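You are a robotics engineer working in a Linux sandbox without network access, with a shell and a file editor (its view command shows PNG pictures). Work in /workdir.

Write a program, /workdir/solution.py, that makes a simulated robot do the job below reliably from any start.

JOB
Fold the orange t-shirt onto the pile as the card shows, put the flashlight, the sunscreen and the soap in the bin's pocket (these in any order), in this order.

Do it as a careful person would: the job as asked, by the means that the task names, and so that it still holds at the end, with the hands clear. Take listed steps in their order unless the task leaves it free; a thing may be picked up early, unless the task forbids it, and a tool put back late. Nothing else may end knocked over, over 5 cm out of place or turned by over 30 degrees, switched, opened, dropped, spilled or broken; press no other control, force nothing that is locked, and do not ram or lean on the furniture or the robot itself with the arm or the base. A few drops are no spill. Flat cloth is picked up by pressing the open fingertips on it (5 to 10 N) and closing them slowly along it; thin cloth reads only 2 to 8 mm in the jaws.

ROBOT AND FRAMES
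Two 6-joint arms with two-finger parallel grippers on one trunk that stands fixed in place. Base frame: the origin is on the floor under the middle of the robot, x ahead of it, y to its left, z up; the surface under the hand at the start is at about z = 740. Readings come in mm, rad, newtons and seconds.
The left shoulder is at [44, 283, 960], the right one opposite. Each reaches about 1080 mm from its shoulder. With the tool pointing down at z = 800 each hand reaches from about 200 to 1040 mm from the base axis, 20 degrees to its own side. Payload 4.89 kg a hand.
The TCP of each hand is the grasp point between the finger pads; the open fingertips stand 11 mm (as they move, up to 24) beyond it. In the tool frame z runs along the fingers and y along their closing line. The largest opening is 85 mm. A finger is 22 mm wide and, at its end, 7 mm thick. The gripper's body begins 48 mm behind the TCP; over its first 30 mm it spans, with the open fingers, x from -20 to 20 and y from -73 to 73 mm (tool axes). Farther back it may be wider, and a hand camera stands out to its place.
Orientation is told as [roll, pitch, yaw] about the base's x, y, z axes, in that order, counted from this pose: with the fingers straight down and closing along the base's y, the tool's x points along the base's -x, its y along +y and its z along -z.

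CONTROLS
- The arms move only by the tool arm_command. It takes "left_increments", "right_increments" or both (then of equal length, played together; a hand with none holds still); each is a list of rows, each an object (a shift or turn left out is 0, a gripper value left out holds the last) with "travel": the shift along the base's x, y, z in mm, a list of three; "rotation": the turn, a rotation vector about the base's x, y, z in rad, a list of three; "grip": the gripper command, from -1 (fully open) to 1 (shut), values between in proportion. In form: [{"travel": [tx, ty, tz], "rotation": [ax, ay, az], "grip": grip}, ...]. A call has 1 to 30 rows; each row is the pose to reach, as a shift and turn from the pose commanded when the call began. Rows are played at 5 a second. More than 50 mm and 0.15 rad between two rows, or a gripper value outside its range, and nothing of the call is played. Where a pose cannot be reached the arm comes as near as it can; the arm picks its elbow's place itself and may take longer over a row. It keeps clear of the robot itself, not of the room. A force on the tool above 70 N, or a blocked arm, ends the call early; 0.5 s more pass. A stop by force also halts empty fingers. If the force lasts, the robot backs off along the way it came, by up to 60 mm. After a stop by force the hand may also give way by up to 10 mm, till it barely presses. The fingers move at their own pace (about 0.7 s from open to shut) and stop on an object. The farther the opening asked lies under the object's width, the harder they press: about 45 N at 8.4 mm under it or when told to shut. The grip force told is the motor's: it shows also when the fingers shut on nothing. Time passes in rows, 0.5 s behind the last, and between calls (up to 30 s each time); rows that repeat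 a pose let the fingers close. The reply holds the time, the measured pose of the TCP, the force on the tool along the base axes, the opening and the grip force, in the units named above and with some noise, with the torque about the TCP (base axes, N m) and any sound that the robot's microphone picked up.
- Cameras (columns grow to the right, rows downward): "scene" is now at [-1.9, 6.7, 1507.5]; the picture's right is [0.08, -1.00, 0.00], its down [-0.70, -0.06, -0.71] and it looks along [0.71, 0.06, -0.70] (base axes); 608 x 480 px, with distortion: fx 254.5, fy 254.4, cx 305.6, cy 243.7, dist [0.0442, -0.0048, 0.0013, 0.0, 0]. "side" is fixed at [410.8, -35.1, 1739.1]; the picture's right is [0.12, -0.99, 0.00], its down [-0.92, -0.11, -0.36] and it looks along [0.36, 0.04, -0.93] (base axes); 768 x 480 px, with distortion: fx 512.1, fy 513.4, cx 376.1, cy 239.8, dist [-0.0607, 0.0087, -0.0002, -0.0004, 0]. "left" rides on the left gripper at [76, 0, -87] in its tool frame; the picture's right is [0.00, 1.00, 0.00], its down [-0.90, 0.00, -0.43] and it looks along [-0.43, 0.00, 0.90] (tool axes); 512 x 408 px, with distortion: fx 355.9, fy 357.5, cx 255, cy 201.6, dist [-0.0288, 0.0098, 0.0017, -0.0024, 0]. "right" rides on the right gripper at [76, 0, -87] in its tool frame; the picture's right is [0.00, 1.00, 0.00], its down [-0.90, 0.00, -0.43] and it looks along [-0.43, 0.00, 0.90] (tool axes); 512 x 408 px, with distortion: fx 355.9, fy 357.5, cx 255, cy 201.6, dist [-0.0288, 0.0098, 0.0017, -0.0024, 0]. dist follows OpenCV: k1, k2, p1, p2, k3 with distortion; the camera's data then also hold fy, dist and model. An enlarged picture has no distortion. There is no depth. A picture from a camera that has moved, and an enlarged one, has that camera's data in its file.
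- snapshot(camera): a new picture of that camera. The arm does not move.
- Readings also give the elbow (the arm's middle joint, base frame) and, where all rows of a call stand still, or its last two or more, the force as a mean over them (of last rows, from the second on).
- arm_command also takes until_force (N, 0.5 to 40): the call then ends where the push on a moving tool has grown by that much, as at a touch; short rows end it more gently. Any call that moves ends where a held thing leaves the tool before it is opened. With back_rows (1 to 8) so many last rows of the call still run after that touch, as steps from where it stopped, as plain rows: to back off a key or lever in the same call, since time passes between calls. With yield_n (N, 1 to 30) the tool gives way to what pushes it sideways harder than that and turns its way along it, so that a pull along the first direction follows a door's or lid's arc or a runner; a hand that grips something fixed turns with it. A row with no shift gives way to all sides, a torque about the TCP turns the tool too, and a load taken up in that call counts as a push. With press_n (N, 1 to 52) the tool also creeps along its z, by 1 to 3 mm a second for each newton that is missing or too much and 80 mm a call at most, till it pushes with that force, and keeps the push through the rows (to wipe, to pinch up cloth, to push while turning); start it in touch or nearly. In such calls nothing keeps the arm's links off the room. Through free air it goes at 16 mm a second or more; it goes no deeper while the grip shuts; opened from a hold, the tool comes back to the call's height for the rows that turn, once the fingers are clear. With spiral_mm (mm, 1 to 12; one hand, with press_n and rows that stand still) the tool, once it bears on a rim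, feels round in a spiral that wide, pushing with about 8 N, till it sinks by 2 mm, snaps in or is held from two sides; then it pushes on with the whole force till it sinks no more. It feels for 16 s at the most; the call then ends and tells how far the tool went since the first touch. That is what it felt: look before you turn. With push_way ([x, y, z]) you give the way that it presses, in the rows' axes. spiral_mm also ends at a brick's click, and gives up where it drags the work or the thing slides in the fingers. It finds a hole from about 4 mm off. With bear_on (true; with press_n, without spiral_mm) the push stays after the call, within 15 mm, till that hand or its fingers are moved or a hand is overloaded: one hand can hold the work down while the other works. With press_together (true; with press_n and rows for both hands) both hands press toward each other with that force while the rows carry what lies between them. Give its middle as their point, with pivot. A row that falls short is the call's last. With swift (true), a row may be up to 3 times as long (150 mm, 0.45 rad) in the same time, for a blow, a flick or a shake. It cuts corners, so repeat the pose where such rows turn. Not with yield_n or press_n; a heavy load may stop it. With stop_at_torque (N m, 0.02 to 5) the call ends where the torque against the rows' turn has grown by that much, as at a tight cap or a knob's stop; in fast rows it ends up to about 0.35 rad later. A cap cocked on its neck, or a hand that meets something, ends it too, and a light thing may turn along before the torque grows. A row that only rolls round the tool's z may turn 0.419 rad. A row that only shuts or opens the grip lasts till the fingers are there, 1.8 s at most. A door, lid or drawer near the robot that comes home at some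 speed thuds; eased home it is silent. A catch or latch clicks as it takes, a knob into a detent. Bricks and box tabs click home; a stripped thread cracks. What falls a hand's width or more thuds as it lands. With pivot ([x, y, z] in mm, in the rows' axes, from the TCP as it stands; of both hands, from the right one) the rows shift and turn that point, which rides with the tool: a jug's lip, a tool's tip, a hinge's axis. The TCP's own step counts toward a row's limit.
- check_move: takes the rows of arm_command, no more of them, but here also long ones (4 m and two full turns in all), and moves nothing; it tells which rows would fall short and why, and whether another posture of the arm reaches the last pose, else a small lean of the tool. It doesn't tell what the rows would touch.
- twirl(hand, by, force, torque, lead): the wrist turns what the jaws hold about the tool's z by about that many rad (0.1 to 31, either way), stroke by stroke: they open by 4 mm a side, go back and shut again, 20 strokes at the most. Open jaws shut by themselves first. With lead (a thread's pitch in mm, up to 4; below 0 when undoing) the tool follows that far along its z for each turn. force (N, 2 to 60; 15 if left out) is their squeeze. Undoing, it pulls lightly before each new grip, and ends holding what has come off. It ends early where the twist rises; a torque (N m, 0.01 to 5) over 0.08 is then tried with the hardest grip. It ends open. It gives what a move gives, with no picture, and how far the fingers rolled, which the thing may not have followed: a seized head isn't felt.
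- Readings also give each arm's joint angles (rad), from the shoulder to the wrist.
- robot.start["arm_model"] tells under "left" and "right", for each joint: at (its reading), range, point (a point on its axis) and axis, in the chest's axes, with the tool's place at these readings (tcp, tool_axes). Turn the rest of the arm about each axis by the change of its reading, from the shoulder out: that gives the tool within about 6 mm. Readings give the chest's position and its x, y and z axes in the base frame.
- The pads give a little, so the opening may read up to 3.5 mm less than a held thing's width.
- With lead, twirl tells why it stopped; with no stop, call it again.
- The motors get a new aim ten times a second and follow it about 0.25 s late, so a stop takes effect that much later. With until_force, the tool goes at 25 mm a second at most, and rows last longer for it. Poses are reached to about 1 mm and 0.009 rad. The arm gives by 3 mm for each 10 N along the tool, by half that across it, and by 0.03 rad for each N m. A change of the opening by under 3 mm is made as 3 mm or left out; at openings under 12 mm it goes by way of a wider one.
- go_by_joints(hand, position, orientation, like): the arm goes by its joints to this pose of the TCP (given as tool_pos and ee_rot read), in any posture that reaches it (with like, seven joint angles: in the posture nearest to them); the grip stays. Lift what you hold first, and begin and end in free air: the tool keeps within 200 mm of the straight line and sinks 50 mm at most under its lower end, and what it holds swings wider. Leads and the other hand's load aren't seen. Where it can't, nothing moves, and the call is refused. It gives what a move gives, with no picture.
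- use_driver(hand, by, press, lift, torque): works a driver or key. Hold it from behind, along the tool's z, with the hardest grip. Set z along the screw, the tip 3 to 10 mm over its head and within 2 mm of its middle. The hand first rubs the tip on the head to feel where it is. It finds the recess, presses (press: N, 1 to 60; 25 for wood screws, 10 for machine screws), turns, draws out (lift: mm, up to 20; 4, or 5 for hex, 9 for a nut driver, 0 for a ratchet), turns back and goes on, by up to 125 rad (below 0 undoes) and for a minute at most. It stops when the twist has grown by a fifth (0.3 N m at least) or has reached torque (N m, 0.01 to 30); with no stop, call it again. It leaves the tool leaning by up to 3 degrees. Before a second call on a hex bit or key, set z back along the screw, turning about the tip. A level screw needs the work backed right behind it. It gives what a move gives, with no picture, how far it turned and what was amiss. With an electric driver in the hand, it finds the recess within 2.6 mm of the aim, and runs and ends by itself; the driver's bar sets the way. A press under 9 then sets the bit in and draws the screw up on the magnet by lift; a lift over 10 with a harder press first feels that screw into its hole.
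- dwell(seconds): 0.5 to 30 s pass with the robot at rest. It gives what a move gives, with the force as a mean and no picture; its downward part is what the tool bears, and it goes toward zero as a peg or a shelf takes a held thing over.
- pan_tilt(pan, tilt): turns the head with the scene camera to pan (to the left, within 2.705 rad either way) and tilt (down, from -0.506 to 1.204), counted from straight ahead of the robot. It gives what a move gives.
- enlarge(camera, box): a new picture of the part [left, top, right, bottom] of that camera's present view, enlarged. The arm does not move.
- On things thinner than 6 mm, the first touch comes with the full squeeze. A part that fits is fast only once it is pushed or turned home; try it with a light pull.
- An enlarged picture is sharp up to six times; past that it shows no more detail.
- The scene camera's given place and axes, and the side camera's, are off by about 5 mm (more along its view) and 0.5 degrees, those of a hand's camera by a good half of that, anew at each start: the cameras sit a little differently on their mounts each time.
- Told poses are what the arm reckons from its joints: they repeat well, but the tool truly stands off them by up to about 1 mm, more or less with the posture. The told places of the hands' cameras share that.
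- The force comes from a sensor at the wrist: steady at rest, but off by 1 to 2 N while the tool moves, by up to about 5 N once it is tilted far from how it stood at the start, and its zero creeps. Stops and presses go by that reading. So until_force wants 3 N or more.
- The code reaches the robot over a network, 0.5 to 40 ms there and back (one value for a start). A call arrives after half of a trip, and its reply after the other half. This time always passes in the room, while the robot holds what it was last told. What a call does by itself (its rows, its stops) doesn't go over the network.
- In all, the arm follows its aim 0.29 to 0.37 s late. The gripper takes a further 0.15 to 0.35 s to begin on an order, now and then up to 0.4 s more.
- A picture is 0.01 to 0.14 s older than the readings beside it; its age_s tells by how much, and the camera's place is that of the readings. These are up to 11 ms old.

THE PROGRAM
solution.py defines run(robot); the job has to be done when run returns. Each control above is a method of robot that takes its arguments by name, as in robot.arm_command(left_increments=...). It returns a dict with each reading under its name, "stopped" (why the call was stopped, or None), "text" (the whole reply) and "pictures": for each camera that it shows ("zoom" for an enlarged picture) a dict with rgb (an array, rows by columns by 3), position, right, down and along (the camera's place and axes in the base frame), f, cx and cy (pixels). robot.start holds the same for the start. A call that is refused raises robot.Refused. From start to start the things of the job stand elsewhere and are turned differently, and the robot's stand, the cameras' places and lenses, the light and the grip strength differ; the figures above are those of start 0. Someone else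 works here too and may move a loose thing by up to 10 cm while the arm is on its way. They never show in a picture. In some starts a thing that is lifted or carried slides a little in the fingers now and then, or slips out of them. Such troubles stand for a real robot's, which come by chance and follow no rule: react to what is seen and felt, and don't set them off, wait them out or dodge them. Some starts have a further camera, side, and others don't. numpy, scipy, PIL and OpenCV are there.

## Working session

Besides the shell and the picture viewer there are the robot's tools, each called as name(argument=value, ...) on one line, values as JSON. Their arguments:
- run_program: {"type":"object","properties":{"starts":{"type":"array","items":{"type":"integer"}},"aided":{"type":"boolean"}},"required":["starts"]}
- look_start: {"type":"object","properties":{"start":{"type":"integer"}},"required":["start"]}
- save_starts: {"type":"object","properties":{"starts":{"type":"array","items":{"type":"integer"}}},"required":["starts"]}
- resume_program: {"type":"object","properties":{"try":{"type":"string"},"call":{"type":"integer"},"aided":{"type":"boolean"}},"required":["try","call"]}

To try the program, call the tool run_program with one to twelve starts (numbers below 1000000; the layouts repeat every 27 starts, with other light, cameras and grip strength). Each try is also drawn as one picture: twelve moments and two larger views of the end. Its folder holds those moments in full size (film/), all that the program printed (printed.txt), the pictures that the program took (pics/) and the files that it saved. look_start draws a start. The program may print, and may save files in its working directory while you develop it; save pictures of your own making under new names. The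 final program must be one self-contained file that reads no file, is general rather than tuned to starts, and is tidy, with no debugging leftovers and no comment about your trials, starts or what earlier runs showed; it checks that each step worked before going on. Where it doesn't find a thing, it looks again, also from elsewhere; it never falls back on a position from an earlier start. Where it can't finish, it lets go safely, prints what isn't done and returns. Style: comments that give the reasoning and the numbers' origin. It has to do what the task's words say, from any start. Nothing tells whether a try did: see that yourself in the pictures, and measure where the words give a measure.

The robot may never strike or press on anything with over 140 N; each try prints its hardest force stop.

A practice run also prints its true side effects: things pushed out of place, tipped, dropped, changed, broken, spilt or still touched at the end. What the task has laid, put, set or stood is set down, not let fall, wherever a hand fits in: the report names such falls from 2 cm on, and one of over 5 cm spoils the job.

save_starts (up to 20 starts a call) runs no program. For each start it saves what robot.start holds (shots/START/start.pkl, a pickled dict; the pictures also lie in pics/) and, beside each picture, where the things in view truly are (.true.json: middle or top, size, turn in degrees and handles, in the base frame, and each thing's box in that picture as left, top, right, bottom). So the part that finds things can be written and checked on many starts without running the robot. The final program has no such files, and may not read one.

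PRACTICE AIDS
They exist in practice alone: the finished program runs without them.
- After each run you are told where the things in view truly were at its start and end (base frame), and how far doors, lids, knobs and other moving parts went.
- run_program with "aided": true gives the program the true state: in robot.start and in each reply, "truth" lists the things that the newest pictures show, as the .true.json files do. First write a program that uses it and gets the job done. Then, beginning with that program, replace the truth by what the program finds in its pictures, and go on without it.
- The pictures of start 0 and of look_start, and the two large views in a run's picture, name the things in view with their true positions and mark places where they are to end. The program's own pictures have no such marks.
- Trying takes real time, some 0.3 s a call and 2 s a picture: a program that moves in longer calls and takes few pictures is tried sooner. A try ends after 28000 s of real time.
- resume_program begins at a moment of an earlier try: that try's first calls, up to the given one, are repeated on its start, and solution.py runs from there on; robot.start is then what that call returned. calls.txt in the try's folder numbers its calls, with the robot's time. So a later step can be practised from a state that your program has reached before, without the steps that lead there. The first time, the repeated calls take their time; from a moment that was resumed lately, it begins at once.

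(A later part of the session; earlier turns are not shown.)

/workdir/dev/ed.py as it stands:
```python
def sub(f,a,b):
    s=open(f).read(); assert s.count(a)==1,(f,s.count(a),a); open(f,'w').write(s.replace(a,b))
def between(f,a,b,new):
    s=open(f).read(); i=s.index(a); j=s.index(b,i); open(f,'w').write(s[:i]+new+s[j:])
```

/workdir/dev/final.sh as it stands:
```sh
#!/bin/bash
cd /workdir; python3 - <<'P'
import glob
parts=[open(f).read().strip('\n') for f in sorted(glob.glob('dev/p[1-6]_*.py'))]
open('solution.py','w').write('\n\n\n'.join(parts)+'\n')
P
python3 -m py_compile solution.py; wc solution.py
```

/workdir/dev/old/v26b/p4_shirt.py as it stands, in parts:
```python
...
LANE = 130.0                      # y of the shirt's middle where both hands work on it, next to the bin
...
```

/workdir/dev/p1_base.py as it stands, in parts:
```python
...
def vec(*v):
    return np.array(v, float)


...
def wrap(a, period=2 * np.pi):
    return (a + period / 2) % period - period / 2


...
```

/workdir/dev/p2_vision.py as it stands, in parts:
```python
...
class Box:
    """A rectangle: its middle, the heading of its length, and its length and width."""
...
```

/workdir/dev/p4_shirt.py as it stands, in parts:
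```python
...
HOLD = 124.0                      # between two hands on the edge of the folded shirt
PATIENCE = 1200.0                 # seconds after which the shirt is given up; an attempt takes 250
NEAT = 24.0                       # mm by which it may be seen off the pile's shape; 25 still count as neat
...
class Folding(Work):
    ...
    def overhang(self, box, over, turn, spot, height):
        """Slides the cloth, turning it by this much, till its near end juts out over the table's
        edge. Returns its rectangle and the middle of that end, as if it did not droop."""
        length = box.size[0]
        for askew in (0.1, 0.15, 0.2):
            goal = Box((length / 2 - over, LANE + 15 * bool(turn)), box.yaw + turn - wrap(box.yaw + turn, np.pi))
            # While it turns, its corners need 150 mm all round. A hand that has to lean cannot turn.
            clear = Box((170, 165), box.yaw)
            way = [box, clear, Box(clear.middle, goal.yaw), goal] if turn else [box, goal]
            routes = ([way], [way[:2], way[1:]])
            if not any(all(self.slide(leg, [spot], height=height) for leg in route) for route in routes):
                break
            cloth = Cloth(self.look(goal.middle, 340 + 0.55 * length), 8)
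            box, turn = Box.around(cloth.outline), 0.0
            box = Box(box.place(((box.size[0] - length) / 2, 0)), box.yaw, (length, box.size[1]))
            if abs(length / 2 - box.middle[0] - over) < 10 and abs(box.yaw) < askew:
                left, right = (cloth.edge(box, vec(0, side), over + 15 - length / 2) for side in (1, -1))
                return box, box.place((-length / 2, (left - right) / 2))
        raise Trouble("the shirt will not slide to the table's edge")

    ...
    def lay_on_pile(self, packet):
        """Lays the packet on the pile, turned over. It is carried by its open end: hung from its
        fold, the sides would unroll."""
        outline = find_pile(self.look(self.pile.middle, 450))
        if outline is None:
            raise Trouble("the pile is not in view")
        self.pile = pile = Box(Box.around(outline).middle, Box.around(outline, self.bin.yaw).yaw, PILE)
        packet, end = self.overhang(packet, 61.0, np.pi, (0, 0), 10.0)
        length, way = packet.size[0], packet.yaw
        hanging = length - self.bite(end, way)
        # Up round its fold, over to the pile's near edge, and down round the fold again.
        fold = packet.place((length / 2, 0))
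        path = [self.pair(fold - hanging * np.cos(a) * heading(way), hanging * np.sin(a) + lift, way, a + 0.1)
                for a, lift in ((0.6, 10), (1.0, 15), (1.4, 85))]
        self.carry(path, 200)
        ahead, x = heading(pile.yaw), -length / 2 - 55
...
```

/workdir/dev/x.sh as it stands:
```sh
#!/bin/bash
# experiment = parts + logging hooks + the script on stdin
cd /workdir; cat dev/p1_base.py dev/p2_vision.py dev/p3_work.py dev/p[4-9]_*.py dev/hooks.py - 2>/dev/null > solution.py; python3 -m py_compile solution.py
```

```bash
cd /workdir/dev && sed -n 196,222p p4_shirt.py; grep -n "def slide" -A62 p3_work.py; cat mock.py; cat e14.py; diff -r old/v27 . | head -30
```

```text
            out = cloth.edge(frame, vec(0, side), along) - 14
            end = min(2 * HALF_FOLDED - out - more, out - 25)
            return frame.place((along, side * out)), frame.place((along + shift, side * end))

        stations = np.arange(16, 410, 8.0)
        out = np.array([cloth.edge(frame, vec(0, side), along) for along in stations]) - HALF_FOLDED
        sleeve = np.argmax(out - 0.8 * np.maximum(np.abs(stations - 305) - 10, 0))
        try:
            if out[0] > 30 and out[sleeve] > 30:
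                if not self.turn_in([move(stations[0]), move(stations[sleeve])], frame):
                    # With one hand, the hem's corner goes first and folds on a slant, so that it does
                    # not drag the sleeve. The sleeve then straightens the fold, which stays slacker
                    # than with two hands and so is taken farther.
                    self.turn_in([move(stations[0], 12, 6)], frame)
                    self.turn_in([move(stations[sleeve], 8, 20)], frame)
            elif out.max() > least:
                self.turn_in([move(stations[np.argmax(ndimage.uniform_filter1d(np.maximum(out, 0), 3))])], frame)
        except Trouble as trouble:
            print("folding a side:", trouble)
            self.let_go(list(self.bulk))
        return out.max() > least

    def find_body(self, frame, folded):
        """Looks at the shirt, which lies in about this frame with these sides folded in. Returns how it
        looks, and its frame."""
        cloth = Cloth(self.look(frame.place((LENGTH / 2, -50 * sum(folded)))), 5)
        frame, inside = cloth.body(frame.yaw + vec(-0.08, 0.08), folded)
219:    def slide(self, frames, spots=((0, 0),), slack=np.pi / 2, height=0.0):
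220-        """Slides the cloth from the first of these frames through the others. The open fingertips
221-        press on it at one or two spots of the frame, side by side across it give or take slack. Cloth
222-        holds on the pads and on itself better than on what it lies on, so it follows as one piece.
223-        Returns False, without moving, if the hands cannot go that way."""
224-        arms = self.arms
225-        steps = [a.towards(b, s) for a, b in zip(frames, frames[1:]) for s in np.linspace(0, 1, 5)]
226-        yaws = np.array([step.yaw for step in steps])
227-        # One hand steers the cloth by its spread fingers. Two need not, and so stay off the bare table.
228-        opening = 85.0 if len(spots) == 1 else 40.0
229-
230-        def ways(hand, spot):
231-            return self.press_paths(hand, [step.place(spot) for step in steps], yaws, slack, height, opening)
232-
233-        if len(spots) == 2:
234-            options = ({"right": right, "left": left}
235-                       for right, left in itertools.product(ways("right", spots[0])[:16], ways("left", spots[1])[::2])
236-                       if all(arms.room("left", left[k].moved(dz=a), right[k].moved(dz=b)) > 8
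237-                              for k, a, b in ((0, 22, 0), (0, 0, 0), (0, 65, 65), (-1, 0, 0))))
238-        else:
239-            options = ({hand: path} for hand in HANDS for path in ways(hand, spots[0]))
240-        paths = next(options, None)
241-        if paths is None:
242-            return False
243-        self.travel({h: [(self.rise(h), opening), path[0].moved(dz=65), (path[0].moved(dz=22), opening, 200)]
244-                     for h, path in paths.items()})
245-        for hand, path in paths.items():
246-            dz = self.touch(hand, path[0], 2.2).at[2] - path[0].at[2]
247-            paths[hand] = [pose.moved(dz=dz) for pose in (*path, path[-1], path[-1].moved(dz=40))]
248-        arms.move(paths, 130)
249-        return True
250-
251-    def find_shirt(self):
252-        """The shirt, wherever it lies: seen whole if that can be."""
253-        seen = []
254-        for hand, target in (("left", FREE), ("right", self.pile.middle), ("left", (80, 100))):
255-            try:
256-                seen.append(Cloth(self.look(target, hand=hand), 10))
257-            except Trouble:
258-                continue
259-            if seen[-1].whole:
260-                break
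261-        if not seen:
262-            raise Trouble("the shirt is nowhere to be seen")
263-        return max(seen, key=lambda cloth: cloth.area)
264-
265-    def pinch_inside(self, cloth):
266-        """Pinches the shirt well inside its outline, with the left hand if that reaches. Only the upper
267-        layers are caught, so that a folded shirt falls open. On the pile, the shoulder that is needed
268-        lies at the far right. Returns the hand."""
269-        inner = cloth.inner(45)[::20]
270-        for hand, place in itertools.product(HANDS, inner[np.argsort(inner @ vec(-1, 0.5))]):
271-            height = (PILE_TOP + 8) * (self.pile.clearance(place) < -10)
272-            # Seen from the front, what lies on the pile seems some 20 mm farther off.
273-            pose = self.pinch_pose(hand, place - (0.4 * height, 0), 0.0, 40.0, 1.2, height)
274-            if pose:
275-                self.pinch({hand: pose}, 40.0, vec(-1, 0), above=35)
276-                return hand
277-        raise Trouble("no hand can get at the shirt")
278-
279-    def put_down(self):
280-        """Lays down whatever the hands hold of the shirt on the free part of the table."""
281-        arms = self.arms
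"whole program on a kinematic robot with scripted shapes"
import sys,traceback,time
from dry import *
import layouts
def mock(s,verbose=False):
    ns=load(); g=type('G',(),ns); Box=ns['Box']; vec=ns['vec']; heading=ns['heading']
    A0,b,T=layouts.arms_for(s)
    r=Robot(s,None); w=ns['Folding'](r) if 'Job' not in ns else ns['Job'](r); A=w.arms
    A.set_frame(A0.origin,A0.yaw); A.wall=A0.wall; w.bin=Box(b.middle,b.yaw,ns['BIN']); w.pile=Box(w.bin.place((53,0)),b.yaw,ns['PILE'])
    half=[(0,153),(257,152),(243,195),(333,245),(396,128),(441,49),(428,0)]; shirt=np.array(half+[(v,-u) for v,u in half[-2::-1]],float)
    strip=np.array([(0,91),(413,91),(441,49),(428,0),(441,-49),(413,-91),(0,-91)],float)
    st={'n':{}}
    def shape():
        f=sys._getframe(2); who=f.f_code.co_name; k=st['n'][who]=st['n'].get(who,-1)+1
        if who=='__init__': who='take_hem'
        if who=='find_shirt': who='take_hem'; k=0 if k==0 else 3
        elif who=='take_hem': k=2
        elif who=='take_lowest': who='take_hem'; k=1
        if who=='take_hem':
            if k==3: return np.array([(150,200),(340,250),(330,330),(160,320)])
            c=A.from_base(T['orange t-shirt']['centre'])[:2]
            return [c+np.array([(-90,-70),(100,-80),(20,120),(-100,30)]),np.array([(95,60),(200,150),(240,430),(100,250)]),np.array([(250,40),(350,470),(200,350),(22,190)])][k%3]
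        if who=='lay_out': return Box((-90,210),0,(0,0)).place(shirt)
        if who=='spread': return Box(st['slide']-406*heading(0.14),0.14,(0,0)).place(shirt)
        if who=='find_body':
            fo=list(f.f_locals['folded']); up=f.f_back.f_code.co_name
            return st['frame'].place(shirt if not fo else strip if 1 in fo else np.maximum(shirt,(-1,-91)))
        if who=='overhang': return Box(st['slide']-(220,0)).place(strip) if k==0 else Box(st['slide'],0,(225,188)).corners
        if who=='fold_in_half': return Box(st['top']-(115,0),0,(225,188)).corners
        if who=='misfit': return Box(w.pile.middle,w.pile.yaw,(225,188)).corners
    def init(c,view,z=3.):
        c.plan=ns['Plan'](view,(-160,-460),(600,720),z); m=np.zeros(c.plan.seen.shape,np.uint8)
        cv2.fillPoly(m,[((shape()-c.plan.low)/2)[:,::-1].round().astype(np.int32)],1); c.mask=m>0; c.area=m.sum()*4; c.print_shows=sys._getframe(1).f_code.co_name=='misfit'; c.print=w.pile.place([(-30,0)]); c.whole=True
        c.points=c.plan.xy[c.mask]; c.outline=c.plan.outline(c.mask)
    ns['Cloth'].__init__=init
    sl=ns['Work'].slide
    def slide(self,fr,*k,**kk): 
        r=sl(self,fr,*k,**kk)
        if not r: bad.append('NOSLIDE%s'%fr[-1].middle.round()); return r
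        st['slide']=fr[-1].middle; st['frame']=fr[-1] if fr[-1].middle[0]<400 else Box(st['slide']-406*heading(0.14),0.14); return r
    ns['Work'].slide=slide
    def ce(v,f): st['top']=f.place((232,-10)); return (232,-10)
    ns['Folding'].collar_end=staticmethod(ce); ns['find_pile']=lambda *a:w.pile.corners
    seq=iter([25,-25,-8,8]*9); ns['fold_setback']=lambda *a:next(seq); ns['PATIENCE']=1; ns['hanging_offset']=lambda *a:6; ns['relief']=lambda *a:np.array([20,25.]); msgs=[]; ns['print']=lambda *a,**k:print(*a,**k) if k else msgs.append(str(a))
    play=ns['Arms'].play; bad=[]
    def checked(self,rows,**o):
        who=[f.name for f in traceback.extract_stack()[:-1] if f.name not in('move','go','carry','mock','<module>')][-4:]
        for i in range(len(next(iter(rows.values())))):
            p={h:rows[h][i][0] if h in rows else self.aim[h] for h in ns['HANDS']}
            rm=self.room('left',p['left'],p['right'])
            if rm<-5 and verbose: print(i,round(rm),[(p[h].at.round(),round(p[h].yaw,1),p[h].lean) for h in p])
            if rm<-5: bad.append('ROOM '+'/'.join(who[-3:])+str(round(rm,-1)))
            for h in rows:
                self.STRETCH=815
                if not self.reaches(h,p[h].at,p[h].yaw,p[h].lean): bad.append('/'.join(who[-3:])+':'+h[0])
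                self.STRETCH=803
        return play(self,rows,**o)
    ns['Arms'].play=checked
    t=time.time()
    try: res=str(w.fold_shirt())+' '.join(msgs)
    except Exception as e: res=' '.join(f.name for f in traceback.extract_tb(e.__traceback__)[1:])+': '+repr(e)
    L=open('log.txt').read()
    print(s,res,'t=%.0f'%r.st['t'],'cpu %.1f'%(time.time()-t),'turns',L.count('carry<turn_in'),'touch',L.count('touch<slide'),' '.join(sorted(set(bad))).replace('fold_shirt/','').replace('travel/travel','tr'))
    if verbose: print(L)
if __name__=='__main__':
    for s in (map(int,sys.argv[1].split(',')) if len(sys.argv)>1 else range(27)): mock(s,len(sys.argv)>2)
PATIENCE=450.0
def main(robot): _run(robot)
Only in .: cal.py
Only in .: devutil.py
Only in .: dg.py
Only in .: dg2.py
Only in .: dg3.py
Only in .: dg4.py
Only in .: dg5.py
Only in .: dg6.py
Only in .: dg7.py
Only in .: dg8.py
Only in .: dg9.py
Only in .: dh1.py
Only in .: dh2.py
Only in .: dh3.py
Only in .: dry.py
Only in .: e1.py
Only in .: e10.py
Only in .: e11.py
Only in .: e12.py
Only in .: e13.py
Only in .: e14.py
Only in .: e15.py
Only in .: e16.py
Only in .: e17.py
Only in .: e18.py
Only in .: e19.py
Only in .: e2.py
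Only in .: e20.py
Only in .: e21.py
Only in .: e3.py
```

```bash
cd /workdir/dev && cat > /tmp/edit.py <<'E'
from ed import *
import re
s=open('p4_shirt.py').read()
old='''        for askew in (0.1, 0.15, 0.2):
            goal = Box((length / 2 - over, LANE + 15 * bool(turn)), box.yaw + turn - wrap(box.yaw + turn, np.pi))
'''
new='''        for askew in (0.1, 0.1, 0.15, 0.2):
            # A turn ends askew, and a corner that goes too far out droops where the fingers are to pass.
            # So the turn stops short, and a straight slide does the rest.
            goal = Box(vec(length / 2 - over, LANE) + vec(25, 15) * bool(turn),
                       box.yaw + turn - wrap(box.yaw + turn, np.pi))
'''
assert old in s
s=s.replace(old,new)
s=s.replace("PATIENCE = 1200.0                 #","PATIENCE = 750.0                  #")
open('p4_shirt.py','w').write(s)
E
python3 /tmp/edit.py 2>&1 || (sed -i 1d /tmp/edit.py; python3 /tmp/edit.py); grep -n "PATIENCE" p*.py; cat l10.py; cat p6_run.py; grep -h "overhang" ../runs/030_start1*/log.txt | head -60
```

```text
Traceback (most recent call last):
  File "/tmp/edit.py", line 1, in <module>
    from ed import *
ModuleNotFoundError: No module named 'ed'
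p4_shirt.py:6:PATIENCE = 750.0                  # seconds after which the shirt is given up; an attempt takes 250
p4_shirt.py:488:            if self.arms.reply["t"] > PATIENCE:
from dry import *
import layouts
ns=load(); vec=ns['vec']; HANDS=ns['HANDS']
A0,b,T=layouts.arms_for(10); r=Robot(10,None); w=ns['Job'](r); A=w.arms; A.set_frame(A0.origin,A0.yaw); A.wall=A0.wall
print(A.foot, b.middle, b.yaw, b.place((53,0)))
for h in HANDS:
  for z in (0,90,400):
    print(h,z)
    for x in range(450,-151,-75):
        print('%5d'%x,' '.join((lambda p:'%3.1f'%np.linalg.norm(p.lean) if p else ' . ')(A.leaning(h,vec(x,y,z),ns['angle'](vec(x,y)-A.foot[h][:2]),1.3)) for y in range(550,-351,-75)))
print('y    ',' '.join('%3d'%y for y in range(550,-351,-75)))


# ----------------------------------------------------------------------------------------------
# The job
# ----------------------------------------------------------------------------------------------

class Job(Folding, Packing):
    def do(self):
        """Returns what is left undone."""
        self.survey()
        undone = [] if self.fold_shirt() else ["the shirt is not folded neatly on the pile"]
        return undone + ["the %s is not in the pocket" % name for name in self.pack()]


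def run(robot):
    job = Job(robot)
    try:
        undone = job.do()
        job.travel({})
    except Trouble as trouble:
        undone = ["the work was broken off: %s" % trouble]
        job.recover()
    print("not done: " + "; ".join(undone) if undone else "done")
[71] snap picture<look<overhang real=1464 t=148.0
[90] snap picture<look<overhang real=1904 t=192.5
[81] snap picture<look<overhang real=1812 t=162.5
[100] snap picture<look<overhang real=2234 t=204.6
[105] snap picture<look<overhang real=2308 t=212.4
[68] snap picture<look<overhang real=1659 t=146.1
[87] snap picture<look<overhang real=2117 t=193.8
[64] snap picture<look<overhang real=1365 t=129.1
[83] snap picture<look<overhang real=1813 t=174.3
[64] snap picture<look<overhang real=1361 t=126.7
[83] snap picture<look<overhang real=1784 t=171.3
[68] snap picture<look<overhang real=1592 t=141.9
[87] snap picture<look<overhang real=2051 t=183.9
[92] snap picture<look<overhang real=2139 t=191.8
[64] snap picture<look<overhang real=1483 t=140.9
[83] snap picture<look<overhang real=1976 t=186.1
[88] snap picture<look<overhang real=2052 t=194.0
[64] snap picture<look<overhang real=1363 t=130.4
[83] snap picture<look<overhang real=1790 t=173.9
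[88] snap picture<look<overhang real=1858 t=181.8
[64] snap picture<look<overhang real=1448 t=130.7
[83] snap picture<look<overhang real=1909 t=177.2
[65] snap picture<look<overhang real=1421 t=130.0
[84] snap picture<look<overhang real=1860 t=174.1
[64] snap picture<look<overhang real=1535 t=133.2
[83] snap picture<look<overhang real=1950 t=173.7
[64] snap picture<look<overhang real=1383 t=133.9
[83] snap picture<look<overhang real=1820 t=178.2
[88] snap picture<look<overhang real=1893 t=186.1
[331] snap picture<look<overhang real=5601 t=740.4
[350] snap picture<look<overhang real=5821 t=781.0
```

look_start(start=10)

```text
t: 0.0
left_tool_pos: [465.5, -88.8, 997.6]
left_ee_rot: [0.0, -0.002, 0.0]
left_force: [0.0, 0.0, 0.0]
left_wrist_torque: [0.0, 0.0, 0.0]
left_grip_width: 85.3
left_grasp_force: 0.0
left_joint angles: [0.691, 0.389, 0.0, 1.475, 1.866, 1.571, 0.691]
left_elbow: [180.1, 312.0, 1353.1]
right_tool_pos: [207.6, -914.8, 1044.0]
right_ee_rot: [0.0, 0.0, 0.0]
right_force: [0.0, 0.0, 0.0]
right_wrist_torque: [0.0, 0.0, 0.0]
right_grip_width: 85.3
right_grasp_force: 0.1
right_joint angles: [-1.543, 0.045, 0.0, 1.778, 1.824, 1.571, -1.543]
right_elbow: [68.0, -438.8, 1384.9]
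chest position: [0.1, 0.0, 959.9]
chest axes: [[1.0, 0.0, 0.0], [0.0, 1.0, 0.0], [0.0, 0.0, 1.0]]
head pan, tilt: [-0.794, 0.78]
pictures: runs/033_start10/pics/000_scene.png, runs/033_start10/pics/000_right.png, runs/033_start10/pics/000_left.png, runs/033_start10/pics/000_side.png
```

View /workdir/runs/033_start10/pics/000_scene.png

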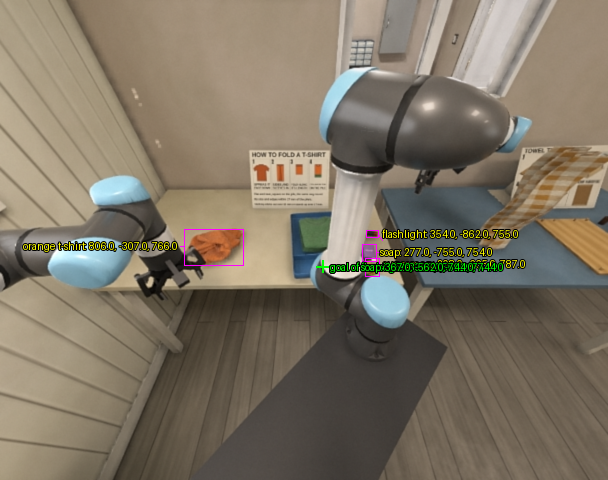

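```bash
cd /workdir/dev && sed -i 's/packet, end = self.overhang(packet, 61.0, np.pi/packet, end = self.overhang(packet, 58.0, np.pi/' p4_shirt.py && grep -n "def overhang" -A24 p4_shirt.py && ./x.sh < e14.py; time python3 mock.py; python3 l10.py
```

```text
262:    def overhang(self, box, over, turn, spot, height):
263-        """Slides the cloth, turning it by this much, till its near end juts out over the table's
264-        edge. Returns its rectangle and the middle of that end, as if it did not droop."""
265-        length = box.size[0]
266-        for askew in (0.1, 0.1, 0.15, 0.2):
267-            # A turn ends askew, and a corner that goes too far out droops where the fingers are to pass.
268-            # So the turn stops short, and a straight slide does the rest.
269-            goal = Box(vec(length / 2 - over, LANE) + vec(25, 15) * bool(turn),
270-                       box.yaw + turn - wrap(box.yaw + turn, np.pi))
271-            # While it turns, its corners need 150 mm all round. A hand that has to lean cannot turn.
272-            clear = Box((170, 165), box.yaw)
273-            way = [box, clear, Box(clear.middle, goal.yaw), goal] if turn else [box, goal]
274-            routes = ([way], [way[:2], way[1:]])
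275-            if not any(all(self.slide(leg, [spot], height=height) for leg in route) for route in routes):
276-                break
277-            cloth = Cloth(self.look(goal.middle, 340 + 0.55 * length), 8)
278-            box, turn = Box.around(cloth.outline), 0.0
279-            box = Box(box.place(((box.size[0] - length) / 2, 0)), box.yaw, (length, box.size[1]))
280-            if abs(length / 2 - box.middle[0] - over) < 10 and abs(box.yaw) < askew:
281-                left, right = (cloth.edge(box, vec(0, side), over + 15 - length / 2) for side in (1, -1))
282-                return box, box.place((-length / 2, (left - right) / 2))
283-        raise Trouble("the shirt will not slide to the table's edge")
284-
285-    def pair(self, place, z, way, pitch, dip=0.0, lead=0.0):
286-        """Poses of both hands at the corners of an end of the folded shirt, which leaves them along
0 True t=160 cpu 2.3 turns 2 touch 6 
1 True t=156 cpu 2.1 turns 2 touch 6 
2 True t=158 cpu 2.2 turns 2 touch 6 
3 True t=158 cpu 2.2 turns 2 touch 6 
4 True t=158 cpu 1.9 turns 2 touch 6 
5 True t=158 cpu 2.0 turns 2 touch 6 
6 True t=156 cpu 2.0 turns 2 touch 6 
7 True t=163 cpu 2.2 turns 3 touch 6 
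8 True t=168 cpu 2.4 turns 2 touch 7 turn_in/pinch/touch:r
9 True t=161 cpu 2.3 turns 2 touch 6 fold_in_half/bite:l lay_on_pile/bite:l
10 False('it takes both hands to lay the shirt on the pile, and one does not reach there',) t=0 cpu 0.0 turns 0 touch 0 
11 True t=159 cpu 2.3 turns 2 touch 6 
12 True t=158 cpu 2.1 turns 2 touch 6 
13 True t=165 cpu 2.1 turns 3 touch 6 fold_in_half/bite:l fold_in_half:l lay_on_pile/bite:l
14 True t=165 cpu 2.0 turns 3 touch 6 fold_in_half:l slide/slide/touch:r
15 True t=159 cpu 2.3 turns 2 touch 6 
16 True t=160 cpu 2.3 turns 2 touch 6 
17 True t=166 cpu 2.1 turns 3 touch 6 fold_in_half/bite:l fold_in_half:l lay_on_pile/bite:l
18 True t=159 cpu 2.3 turns 2 touch 6 
19 True t=159 cpu 2.3 turns 2 touch 6 
20 True t=166 cpu 2.2 turns 2 touch 7 
21 True t=165 cpu 2.2 turns 3 touch 6 fold_in_half:l
22 True t=172 cpu 2.4 turns 3 touch 7 fold_in_half/bite:l fold_in_half:l lay_on_pile/bite:l turn_in/pinch/touch:r
23 True t=157 cpu 2.0 turns 2 touch 6 
24 True t=164 cpu 2.2 turns 3 touch 6 fold_in_half:l
25 True t=159 cpu 2.3 turns 2 touch 6 
26 True t=157 cpu 2.1 turns 2 touch 6 spread/take_hem/lay_diagonal:l take_hem/lay_diagonal/let_go:l
{'left': array([-822.6,  315. ,  219.9]), 'right': array([-228.7, -278.9,  219.9])} [ 236.2 -149.4] 0.08726646259971638 [ 289.  -144.8]
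left 0
  450  .   .   .   .   .   .   .   .   .   .   .   .   . 
  375  .   .   .   .   .   .   .   .   .   .   .   .   . 
  300  .   .   .   .   .   .   .   .   .   .   .   .   . 
  225 0.9 0.8 0.7 0.6 0.6 0.7 0.8  .   .   .   .   .   . 
  150 0.4 0.3 0.3 0.2 0.3 0.3 0.4 0.4 0.6 0.8  .   .   . 
   75 0.1 0.0 0.0 0.0 0.0 0.0 0.1 0.1 0.2 0.4 0.6 0.9  . 
    0 0.0 0.0 0.0 0.0 0.0 0.0 0.0 0.0 0.0 0.1 0.2 0.4 0.7
  -75 0.0 0.0 0.0 0.0 0.0 0.0 0.0 0.0 0.0 0.0 0.0 0.2 0.4
 -150 0.0 0.0 0.0 0.0 0.0 0.0 0.0 0.0 0.0 0.0 0.0 0.2 0.4
left 90
  450  .   .   .   .   .   .   .   .   .   .   .   .   . 
  375  .   .   .   .   .   .   .   .   .   .   .   .   . 
  300  .   .   .   .   .   .   .   .   .   .   .   .   . 
  225 0.8 0.7 0.6 0.6 0.6 0.7 0.8 1.0  .   .   .   .   . 
  150 0.4 0.3 0.3 0.3 0.3 0.3 0.4 0.5 0.6 0.8  .   .   . 
   75 0.1 0.0 0.0 0.0 0.0 0.0 0.1 0.2 0.3 0.4 0.6 0.8  . 
    0 0.0 0.0 0.0 0.0 0.0 0.0 0.0 0.0 0.0 0.1 0.3 0.4 0.7
  -75 0.0 0.0 0.0 0.0 0.0 0.0 0.0 0.0 0.0 0.0 0.0 0.2 0.4
 -150 0.0 0.0 0.0 0.0 0.0 0.0 0.0 0.0 0.0 0.0 0.0 0.0 0.2
left 400
  450  .   .   .   .   .   .   .   .   .   .   .   .   . 
  375  .   .   .   .   .   .   .   .   .   .   .   .   . 
  300  .   .   .   .   .   .   .   .   .   .   .   .   . 
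  225 1.2 1.0 1.0 1.0 1.0 1.0 1.1  .   .   .   .   .   . 
  150 0.7 0.7 0.6 0.6 0.6 0.7 0.7 0.8 0.9 1.1  .   .   . 
   75 0.5 0.4 0.4 0.4 0.4 0.4 0.4 0.5 0.6 0.7 0.9 1.2  . 
    0 0.2 0.2 0.2 0.2 0.2 0.2 0.2 0.3 0.4 0.5 0.6 0.8 1.0
  -75 0.0 0.0 0.0 0.0 0.0 0.0 0.0 0.1 0.2 0.3 0.4 0.6 0.7
 -150 0.0 0.0 0.0 0.0 0.0 0.0 0.0 0.0 0.0 0.1 0.2 0.4 0.5
right 0
  450 0.9 0.4 0.2 0.0 0.0 0.0 0.0 0.0 0.0 0.0 0.0 0.0 0.0
  375 0.5 0.2 0.0 0.0 0.0 0.0 0.0 0.0 0.0 0.0 0.0 0.0 0.0
  300 0.3 0.0 0.0 0.0 0.0 0.0 0.0 0.0 0.0 0.0 0.0 0.0 0.3
  225 0.2 0.0 0.0 0.0 0.0 0.0 0.0 0.0 0.0 0.0 0.0 0.4 0.7
  150 0.0 0.0 0.0 0.0 0.0 0.0 0.0 0.0 0.0 0.0 0.6 1.0  . 
   75 0.0 0.0 0.0 0.0 0.0 0.0 0.0 0.0 0.0 1.0  .   .   . 
    0 0.0 0.0 0.0 0.0 0.0 0.0 0.0 0.0  .   .   .   .   . 
  -75 0.0 0.0 0.0 0.0 0.0 0.0 0.0  .   .   .   .   .   . 
 -150 0.0 0.0 0.0 0.0 0.0 0.0 0.0  .   .   .   .   .   . 
right 90
  450 0.8 0.5 0.2 0.0 0.0 0.0 0.0 0.0 0.0 0.0 0.0 0.0 0.0
  375 0.5 0.2 0.0 0.0 0.0 0.0 0.0 0.0 0.0 0.0 0.0 0.0 0.0
  300 0.3 0.1 0.0 0.0 0.0 0.0 0.0 0.0 0.0 0.0 0.0 0.0 0.0
  225 0.2 0.0 0.0 0.0 0.0 0.0 0.0 0.0 0.0 0.0 0.0 0.0 0.0
  150 0.0 0.0 0.0 0.0 0.0 0.0 0.0 0.0 0.0 0.0 0.0 0.0 0.0
   75 0.0 0.0 0.0 0.0 0.0 0.0 0.0 0.0 0.0 0.0 1.0 1.0 1.0
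    0 0.0 0.0 0.0 0.0 0.0 0.0 0.0 0.0 0.0  .   .   .   . 
  -75 0.0 0.0 0.0 0.0 0.0 0.0 0.0 0.0  .   .   .   .   . 
 -150 0.0 0.0 0.0 0.0 0.0 0.0 0.0 1.0  .   .   .   .   . 
right 400
  450 1.2 0.8 0.6 0.4 0.3 0.1 0.0 0.0 0.0 0.0 0.0 0.0 0.0
  375 0.8 0.6 0.4 0.2 0.1 0.0 0.0 0.0 0.0 0.0 0.0 0.0 0.0
  300 0.7 0.4 0.3 0.1 0.0 0.0 0.0 0.0 0.0 0.0 0.0 0.0 0.0
  225 0.5 0.3 0.1 0.0 0.0 0.0 0.0 0.0 0.0 0.0 0.0 0.0 0.0
  150 0.4 0.2 0.0 0.0 0.0 0.0 0.0 0.0 0.0 0.0 0.0 0.0 0.0
   75 0.3 0.1 0.0 0.0 0.0 0.0 0.0 0.0 0.0 0.0 0.0 0.0 0.0
    0 0.3 0.0 0.0 0.0 0.0 0.0 0.0 0.0 0.0 0.0 0.0 0.0 0.0
  -75 0.2 0.0 0.0 0.0 0.0 0.0 0.0 0.0 0.0 0.0 0.0 0.0 0.0
 -150 0.2 0.0 0.0 0.0 0.0 0.0 0.0 0.0 0.0 0.0 0.0 0.0 0.0
y     550 475 400 325 250 175 100  25 -50 -125 -200 -275 -350
real	1m4.381s
user	1m2.773s
sys	0m2.433s
```

```bash
cd /workdir/dev && mkdir -p old/v28 && cp p[1-6]_*.py old/v28/ && ./final.sh && cd /workdir && awk 'length>120' solution.py | wc -l; grep -n "open(\|hooks\|truth\|def main" solution.py; head -40 solution.py; cp solution.py dev/old/v28/solution.py
```

```text
  1878  13363 103704 solution.py
0
"""Folds the orange t-shirt onto the pile in the bin, then puts the flashlight, the sunscreen and the
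soap in the bin's pocket.

The shirt is folded as the card shows: spread face down, sides and sleeves in, hem up to the
shoulders, and turned over onto the pile with its collar on top. Places come from the cameras and
from touch. Each step is checked in a new picture or by the opening of the jaws, and is done again
if it has failed. Lengths are in mm and angles in rad.
"""
import itertools

import numpy as np
import cv2
from scipy import ndimage, optimize
from scipy.spatial.transform import Rotation

HANDS = ("left", "right")
OTHER = {"left": "right", "right": "left"}
SIDE = {"left": 1.0, "right": -1.0}


class Trouble(Exception):
    """A step did not work out; the caller may try it anew."""


def vec(*v):
    return np.array(v, float)


def unit(v):
    v = np.asarray(v, float)
    return v / max(np.linalg.norm(v), 1e-9)


def heading(a):
    return vec(np.cos(a), np.sin(a))


def angle(v):
    return float(np.arctan2(v[1], v[0]))
```

run_program(starts=[112,113,114,115,116,117,118,119,120,121,122,123])

```text
start 112: the program ran to its end; ended at 288 s after 153 calls; force stops 0; side effects: none; picture: runs/034_start112/film.png
truly, at the start (base frame, mm): orange t-shirt middle [914.0, 257.0, 766.0], its own corners (two of the hem, then the upper outer ends) [[931.0, 249.0, 741.0], [902.0, 309.0, 741.0], [883.0, 347.0, 745.0], [974.0, 179.0, 741.0]], the middle of its top edge [923.0, 372.0, 741.0], 24% lying open; flashlight middle [942.0, -351.0, 755.0], turned 13.0 degrees; bin's pocket top [646.0, -109.0, 744.0], turned 179.0 degrees; sunscreen middle [734.0, -287.0, 787.0], turned -159.0 degrees; soap middle [717.0, -439.0, 754.0], turned 118.0 degrees; camp bin middle [793.0, -111.0, 758.0], turned -91.0 degrees; folded green t-shirt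 middle [846.0, -115.0, 775.0], turned -90.0 degrees; folded green t-shirt middle [845.0, -113.0, 754.0], turned -92.0 degrees
truly, at the end (base frame, mm): orange t-shirt middle [833.0, -113.0, 799.0], its own corners (two of the hem, then the upper outer ends) [[952.0, -82.0, 797.0], [943.0, -141.0, 796.0], [832.0, -80.0, 795.0], [807.0, -114.0, 803.0]], the middle of its top edge [937.0, -110.0, 798.0], 27% lying open; flashlight middle [642.0, -169.0, 759.0], turned 153.0 degrees; bin's pocket top [646.0, -109.0, 744.0], turned 179.0 degrees; sunscreen middle [649.0, -4.0, 791.0], turned 178.0 degrees; soap middle [647.0, -70.0, 758.0], turned 180.0 degrees
done

start 113: the program ran to its end; ended at 284 s after 153 calls; force stops 0; side effects: none; picture: runs/034_start113/film.png
truly, at the start (base frame, mm): orange t-shirt middle [874.0, 290.0, 766.0], its own corners (two of the hem, then the upper outer ends) [[893.0, 289.0, 741.0], [843.0, 334.0, 741.0], [811.0, 362.0, 745.0], [959.0, 240.0, 741.0]], the middle of its top edge [839.0, 400.0, 741.0], 24% lying open; flashlight middle [634.0, -335.0, 755.0], turned -159.0 degrees; bin's pocket top [691.0, -151.0, 744.0], turned -176.0 degrees; sunscreen middle [819.0, -326.0, 787.0], turned 97.0 degrees; soap middle [738.0, -379.0, 754.0], turned 107.0 degrees
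truly, at the end (base frame, mm): orange t-shirt middle [884.0, -136.0, 799.0], its own corners (two of the hem, then the upper outer ends) [[986.0, -110.0, 796.0], [994.0, -174.0, 800.0], [899.0, -98.0, 794.0], [910.0, -75.0, 810.0]], the middle of its top edge [987.0, -142.0, 794.0], 28% lying open; flashlight middle [695.0, -214.0, 759.0], turned -158.0 degrees; bin's pocket top [691.0, -151.0, 744.0], turned -176.0 degrees; sunscreen middle [682.0, -44.0, 791.0], turned -176.0 degrees; soap middle [687.0, -108.0, 758.0], turned -176.0 degrees
done

start 114: the program ran to its end; ended at 292 s after 152 calls; force stops 0; side effects: none; picture: runs/034_start114/film.png
truly, at the start (base frame, mm): orange t-shirt middle [927.0, 268.0, 766.0], its own corners (two of the hem, then the upper outer ends) [[943.0, 258.0, 741.0], [919.0, 320.0, 741.0], [903.0, 360.0, 745.0], [980.0, 184.0, 741.0]], the middle of its top edge [945.0, 381.0, 741.0], 24% lying open; flashlight middle [882.0, -323.0, 755.0], turned 139.0 degrees; bin's pocket top [760.0, -98.0, 744.0], turned 176.0 degrees; sunscreen middle [668.0, -264.0, 787.0], turned -83.0 degrees; soap middle [739.0, -356.0, 754.0], turned -75.0 degrees
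truly, at the end (base frame, mm): orange t-shirt middle [951.0, -110.0, 798.0], its own corners (two of the hem, then the upper outer ends) [[1056.0, -97.0, 801.0], [1062.0, -157.0, 799.0], [960.0, -62.0, 795.0], [974.0, -98.0, 811.0]], the middle of its top edge [1050.0, -125.0, 793.0], 27% lying open; flashlight middle [753.0, -160.0, 759.0], turned 21.0 degrees; bin's pocket top [760.0, -98.0, 744.0], turned 176.0 degrees; sunscreen middle [764.0, 5.0, 791.0], turned -3.0 degrees; soap middle [758.0, -60.0, 758.0], turned -4.0 degrees
done

start 115: the program ran to its end; ended at 978 s after 441 calls; force stops 0; side effects: none; picture: runs/034_start115/film.png
truly, at the start (base frame, mm): orange t-shirt middle [930.0, 312.0, 766.0], its own corners (two of the hem, then the upper outer ends) [[947.0, 304.0, 741.0], [918.0, 364.0, 741.0], [899.0, 402.0, 745.0], [990.0, 234.0, 741.0]], the middle of its top edge [938.0, 427.0, 741.0], 24% lying open; flashlight middle [897.0, -264.0, 755.0], turned 71.0 degrees; bin's pocket top [725.0, 51.0, 744.0], turned 172.0 degrees; sunscreen middle [938.0, -358.0, 787.0], turned -134.0 degrees; soap middle [778.0, -239.0, 754.0], turned 99.0 degrees
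truly, at the end (base frame, mm): orange t-shirt middle [870.0, 322.0, 749.0], its own corners (two of the hem, then the upper outer ends) [[634.0, 213.0, 742.0], [688.0, 343.0, 746.0], [1012.0, 438.0, 759.0], [935.0, 314.0, 760.0]], the middle of its top edge [1047.0, 293.0, 742.0], 54% lying open; flashlight middle [703.0, -7.0, 759.0], turned 157.0 degrees; bin's pocket top [722.0, 52.0, 744.0], turned 172.0 degrees; sunscreen middle [732.0, 155.0, 791.0], turned 172.0 degrees; soap middle [721.0, 93.0, 758.0], turned 173.0 degrees
the shirt is inf mm off the pile's shape; folding it again
the shirt does not lie flat
the hem is not to be found
with its sides in, the shirt measures [449. 215.]
not done: the shirt is not folded neatly on the pile

start 116: the program ran to its end; ended at 302 s after 155 calls; force stops 0; side effects: none; picture: runs/034_start116/film.png
truly, at the start (base frame, mm): orange t-shirt middle [885.0, 403.0, 766.0], its own corners (two of the hem, then the upper outer ends) [[904.0, 402.0, 741.0], [855.0, 447.0, 741.0], [823.0, 476.0, 745.0], [969.0, 352.0, 741.0]], the middle of its top edge [852.0, 513.0, 741.0], 24% lying open; flashlight middle [946.0, -243.0, 755.0], turned -180.0 degrees; bin's pocket top [679.0, -4.0, 744.0], turned -167.0 degrees; sunscreen middle [626.0, -225.0, 787.0], turned -163.0 degrees; soap middle [750.0, -221.0, 754.0], turned 92.0 degrees
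truly, at the end (base frame, mm): orange t-shirt middle [865.0, 37.0, 798.0], its own corners (two of the hem, then the upper outer ends) [[957.0, 94.0, 799.0], [987.0, 31.0, 798.0], [859.0, 102.0, 799.0], [883.0, 52.0, 810.0]], the middle of its top edge [970.0, 59.0, 800.0], 27% lying open; flashlight middle [695.0, -78.0, 759.0], turned -13.0 degrees; bin's pocket top [679.0, -4.0, 744.0], turned -167.0 degrees; sunscreen middle [660.0, 93.0, 791.0], turned -167.0 degrees; soap middle [675.0, 28.0, 758.0], turned -167.0 degrees
done

start 117: the program ran to its end; ended at 293 s after 152 calls; force stops 0; side effects: none; picture: runs/034_start117/film.png
truly, at the start (base frame, mm): orange t-shirt middle [812.0, 377.0, 766.0], its own corners (two of the hem, then the upper outer ends) [[831.0, 378.0, 741.0], [776.0, 417.0, 741.0], [741.0, 440.0, 745.0], [903.0, 338.0, 741.0]], the middle of its top edge [764.0, 482.0, 741.0], 24% lying open; flashlight middle [846.0, -230.0, 755.0], turned 100.0 degrees; bin's pocket top [670.0, -21.0, 744.0], turned -171.0 degrees; sunscreen middle [658.0, -257.0, 787.0], turned 42.0 degrees; soap middle [713.0, -342.0, 754.0], turned 109.0 degrees; camp bin middle [817.0, 2.0, 758.0], turned -81.0 degrees; folded green t-shirt middle [869.0, 7.0, 775.0], turned -80.0 degrees; folded green t-shirt middle [869.0, 16.0, 754.0], turned -83.0 degrees
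truly, at the end (base frame, mm): orange t-shirt middle [863.0, 3.0, 799.0], its own corners (two of the hem, then the upper outer ends) [[954.0, 41.0, 801.0], [973.0, -36.0, 803.0], [869.0, 49.0, 794.0], [896.0, 3.0, 802.0]], the middle of its top edge [968.0, 26.0, 796.0], 28% lying open; flashlight middle [687.0, -79.0, 759.0], turned 62.0 degrees; bin's pocket top [673.0, -20.0, 744.0], turned -172.0 degrees; sunscreen middle [660.0, 82.0, 791.0], turned 9.0 degrees; soap middle [674.0, 15.0, 758.0], turned -172.0 degrees
done

start 118: the program ran to its end; ended at 92 s after 56 calls; force stops 0; side effects: none; picture: runs/034_start118/film.png
truly, at the start (base frame, mm): orange t-shirt middle [806.0, -307.0, 766.0], its own corners (two of the hem, then the upper outer ends) [[814.0, -324.0, 741.0], [830.0, -259.0, 741.0], [840.0, -218.0, 745.0], [802.0, -406.0, 741.0]], the middle of its top edge [886.0, -225.0, 741.0], 24% lying open; flashlight middle [354.0, -862.0, 755.0], turned -144.0 degrees; bin's pocket top [367.0, -562.0, 744.0], turned 140.0 degrees; sunscreen middle [208.0, -665.0, 787.0], turned -150.0 degrees; soap middle [277.0, -755.0, 754.0], turned -141.0 degrees
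truly, at the end (base frame, mm): orange t-shirt middle [806.0, -307.0, 766.0], its own corners (two of the hem, then the upper outer ends) [[814.0, -324.0, 741.0], [830.0, -259.0, 741.0], [840.0, -218.0, 745.0], [802.0, -406.0, 741.0]], the middle of its top edge [886.0, -225.0, 741.0], 24% lying open; flashlight middle [319.0, -614.0, 759.0], turned 165.0 degrees; bin's pocket top [367.0, -562.0, 744.0], turned 140.0 degrees; sunscreen middle [434.0, -484.0, 791.0], turned 140.0 degrees; soap middle [389.0, -536.0, 758.0], turned -41.0 degrees
it takes both hands to lay the shirt on the pile, and one does not reach there
the soap is not in the fingers
not done: the shirt is not folded neatly on the pile

start 119: the program ran to its end; ended at 300 s after 155 calls; force stops 0; side effects: none; picture: runs/034_start119/film.png
truly, at the start (base frame, mm): orange t-shirt middle [913.0, 392.0, 766.0], its own corners (two of the hem, then the upper outer ends) [[931.0, 384.0, 741.0], [900.0, 444.0, 741.0], [881.0, 481.0, 745.0], [975.0, 315.0, 741.0]], the middle of its top edge [920.0, 507.0, 741.0], 24% lying open; flashlight middle [925.0, -194.0, 755.0], turned 39.0 degrees; bin's pocket top [692.0, 6.0, 744.0], turned -180.0 degrees; sunscreen middle [623.0, -294.0, 787.0], turned 28.0 degrees; soap middle [755.0, -241.0, 754.0], turned -42.0 degrees
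truly, at the end (base frame, mm): orange t-shirt middle [889.0, 4.0, 799.0], its own corners (two of the hem, then the upper outer ends) [[986.0, 21.0, 795.0], [1002.0, -41.0, 797.0], [883.0, 22.0, 799.0], [919.0, 23.0, 802.0]], the middle of its top edge [992.0, -4.0, 792.0], 27% lying open; flashlight middle [693.0, -57.0, 759.0], turned 27.0 degrees; bin's pocket top [692.0, 6.0, 744.0], turned -180.0 degrees; sunscreen middle [692.0, 109.0, 791.0], turned 0.0 degrees; soap middle [693.0, 39.0, 758.0], turned 0.0 degrees
done

start 120: the program ran to its end; ended at 339 s after 171 calls; force stops 0; side effects: none; picture: runs/034_start120/film.png
truly, at the start (base frame, mm): orange t-shirt middle [916.0, 324.0, 766.0], its own corners (two of the hem, then the upper outer ends) [[933.0, 316.0, 741.0], [904.0, 376.0, 741.0], [886.0, 414.0, 745.0], [975.0, 245.0, 741.0]], the middle of its top edge [926.0, 439.0, 741.0], 24% lying open; flashlight middle [900.0, -217.0, 755.0], turned -95.0 degrees; bin's pocket top [733.0, -7.0, 744.0], turned -173.0 degrees; sunscreen middle [773.0, -348.0, 787.0], turned 1.0 degrees; soap middle [723.0, -258.0, 754.0], turned -55.0 degrees; camp bin middle [880.0, 11.0, 758.0], turned -83.0 degrees
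truly, at the end (base frame, mm): orange t-shirt middle [911.0, 12.0, 800.0], its own corners (two of the hem, then the upper outer ends) [[1005.0, 27.0, 794.0], [1023.0, -25.0, 797.0], [919.0, 39.0, 793.0], [943.0, 34.0, 802.0]], the middle of its top edge [1015.0, 19.0, 793.0], 26% lying open; flashlight middle [742.0, -77.0, 759.0], turned -18.0 degrees; bin's pocket top [733.0, -7.0, 744.0], turned -173.0 degrees; sunscreen middle [720.0, 94.0, 791.0], turned 7.0 degrees; soap middle [727.0, 28.0, 758.0], turned 7.0 degrees
the soap has been moved
done

start 121: the program ran to its end; ended at 867 s after 423 calls; force stops 0; side effects: none; picture: runs/034_start121/film.png
truly, at the start (base frame, mm): orange t-shirt middle [912.0, 389.0, 766.0], its own corners (two of the hem, then the upper outer ends) [[929.0, 382.0, 741.0], [898.0, 441.0, 741.0], [877.0, 478.0, 745.0], [975.0, 313.0, 741.0]], the middle of its top edge [916.0, 504.0, 741.0], 24% lying open; flashlight middle [872.0, -213.0, 755.0], turned -107.0 degrees; bin's pocket top [662.0, 42.0, 744.0], turned -172.0 degrees; sunscreen middle [642.0, -298.0, 787.0], turned -52.0 degrees; soap middle [693.0, -187.0, 754.0], turned 94.0 degrees; camp bin middle [808.0, 62.0, 758.0], turned -82.0 degrees; folded green t-shirt middle [861.0, 66.0, 775.0], turned -81.0 degrees; folded green t-shirt middle [861.0, 75.0, 754.0], turned -84.0 degrees
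truly, at the end (base frame, mm): orange t-shirt middle [850.0, 66.0, 799.0], its own corners (two of the hem, then the upper outer ends) [[932.0, 138.0, 790.0], [961.0, 36.0, 793.0], [864.0, 104.0, 790.0], [888.0, 104.0, 809.0]], the middle of its top edge [960.0, 58.0, 790.0], 28% lying open; flashlight middle [671.0, -33.0, 759.0], turned -147.0 degrees; bin's pocket top [662.0, 42.0, 744.0], turned -172.0 degrees; sunscreen middle [646.0, 141.0, 791.0], turned 7.0 degrees; soap middle [657.0, 72.0, 758.0], turned -172.0 degrees
the shirt is 25 mm off the pile's shape; folding it again
the shirt does not lie face down with its hem nearest
the shirt is 24 mm off the pile's shape; folding it again
done

start 122: the program ran to its end; ended at 324 s after 166 calls; force stops 0; side effects: none; picture: runs/034_start122/film.png
truly, at the start (base frame, mm): orange t-shirt middle [872.0, 489.0, 766.0], its own corners (two of the hem, then the upper outer ends) [[890.0, 482.0, 741.0], [857.0, 541.0, 741.0], [836.0, 577.0, 745.0], [936.0, 414.0, 741.0]], the middle of its top edge [875.0, 604.0, 741.0], 24% lying open; flashlight middle [890.0, -156.0, 755.0], turned -85.0 degrees; bin's pocket top [672.0, 139.0, 744.0], turned 167.0 degrees; sunscreen middle [761.0, -177.0, 787.0], turned -80.0 degrees; soap middle [659.0, -124.0, 754.0], turned -62.0 degrees; folded green t-shirt middle [868.0, 92.0, 775.0], turned -101.0 degrees
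truly, at the end (base frame, mm): orange t-shirt middle [858.0, 100.0, 800.0], its own corners (two of the hem, then the upper outer ends) [[956.0, 93.0, 792.0], [940.0, 46.0, 794.0], [880.0, 147.0, 794.0], [885.0, 80.0, 805.0]], the middle of its top edge [965.0, 78.0, 796.0], 26% lying open; flashlight middle [655.0, 72.0, 759.0], turned -171.0 degrees; bin's pocket top [672.0, 139.0, 744.0], turned 167.0 degrees; sunscreen middle [690.0, 238.0, 791.0], turned -13.0 degrees; soap middle [679.0, 175.0, 758.0], turned -12.0 degrees
the soap has been moved
done

start 123: the program ran to its end; ended at 287 s after 152 calls; force stops 0; side effects: none; picture: runs/034_start123/film.png
truly, at the start (base frame, mm): orange t-shirt middle [869.0, 306.0, 766.0], its own corners (two of the hem, then the upper outer ends) [[883.0, 293.0, 741.0], [872.0, 359.0, 741.0], [865.0, 401.0, 745.0], [904.0, 214.0, 741.0]], the middle of its top edge [910.0, 414.0, 741.0], 24% lying open; flashlight middle [808.0, -358.0, 755.0], turned -15.0 degrees; bin's pocket top [657.0, -41.0, 744.0], turned -175.0 degrees; sunscreen middle [749.0, -247.0, 787.0], turned -113.0 degrees; soap middle [656.0, -393.0, 754.0], turned 142.0 degrees; camp bin middle [804.0, -29.0, 758.0], turned -85.0 degrees
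truly, at the end (base frame, mm): orange t-shirt middle [839.0, -28.0, 799.0], its own corners (two of the hem, then the upper outer ends) [[941.0, 7.0, 800.0], [947.0, -47.0, 802.0], [842.0, 12.0, 794.0], [835.0, -58.0, 798.0]], the middle of its top edge [939.0, -25.0, 795.0], 27% lying open; flashlight middle [661.0, -108.0, 759.0], turned -20.0 degrees; bin's pocket top [657.0, -41.0, 744.0], turned -175.0 degrees; sunscreen middle [647.0, 61.0, 791.0], turned -175.0 degrees; soap middle [651.0, -5.0, 758.0], turned -176.0 degrees
done
```

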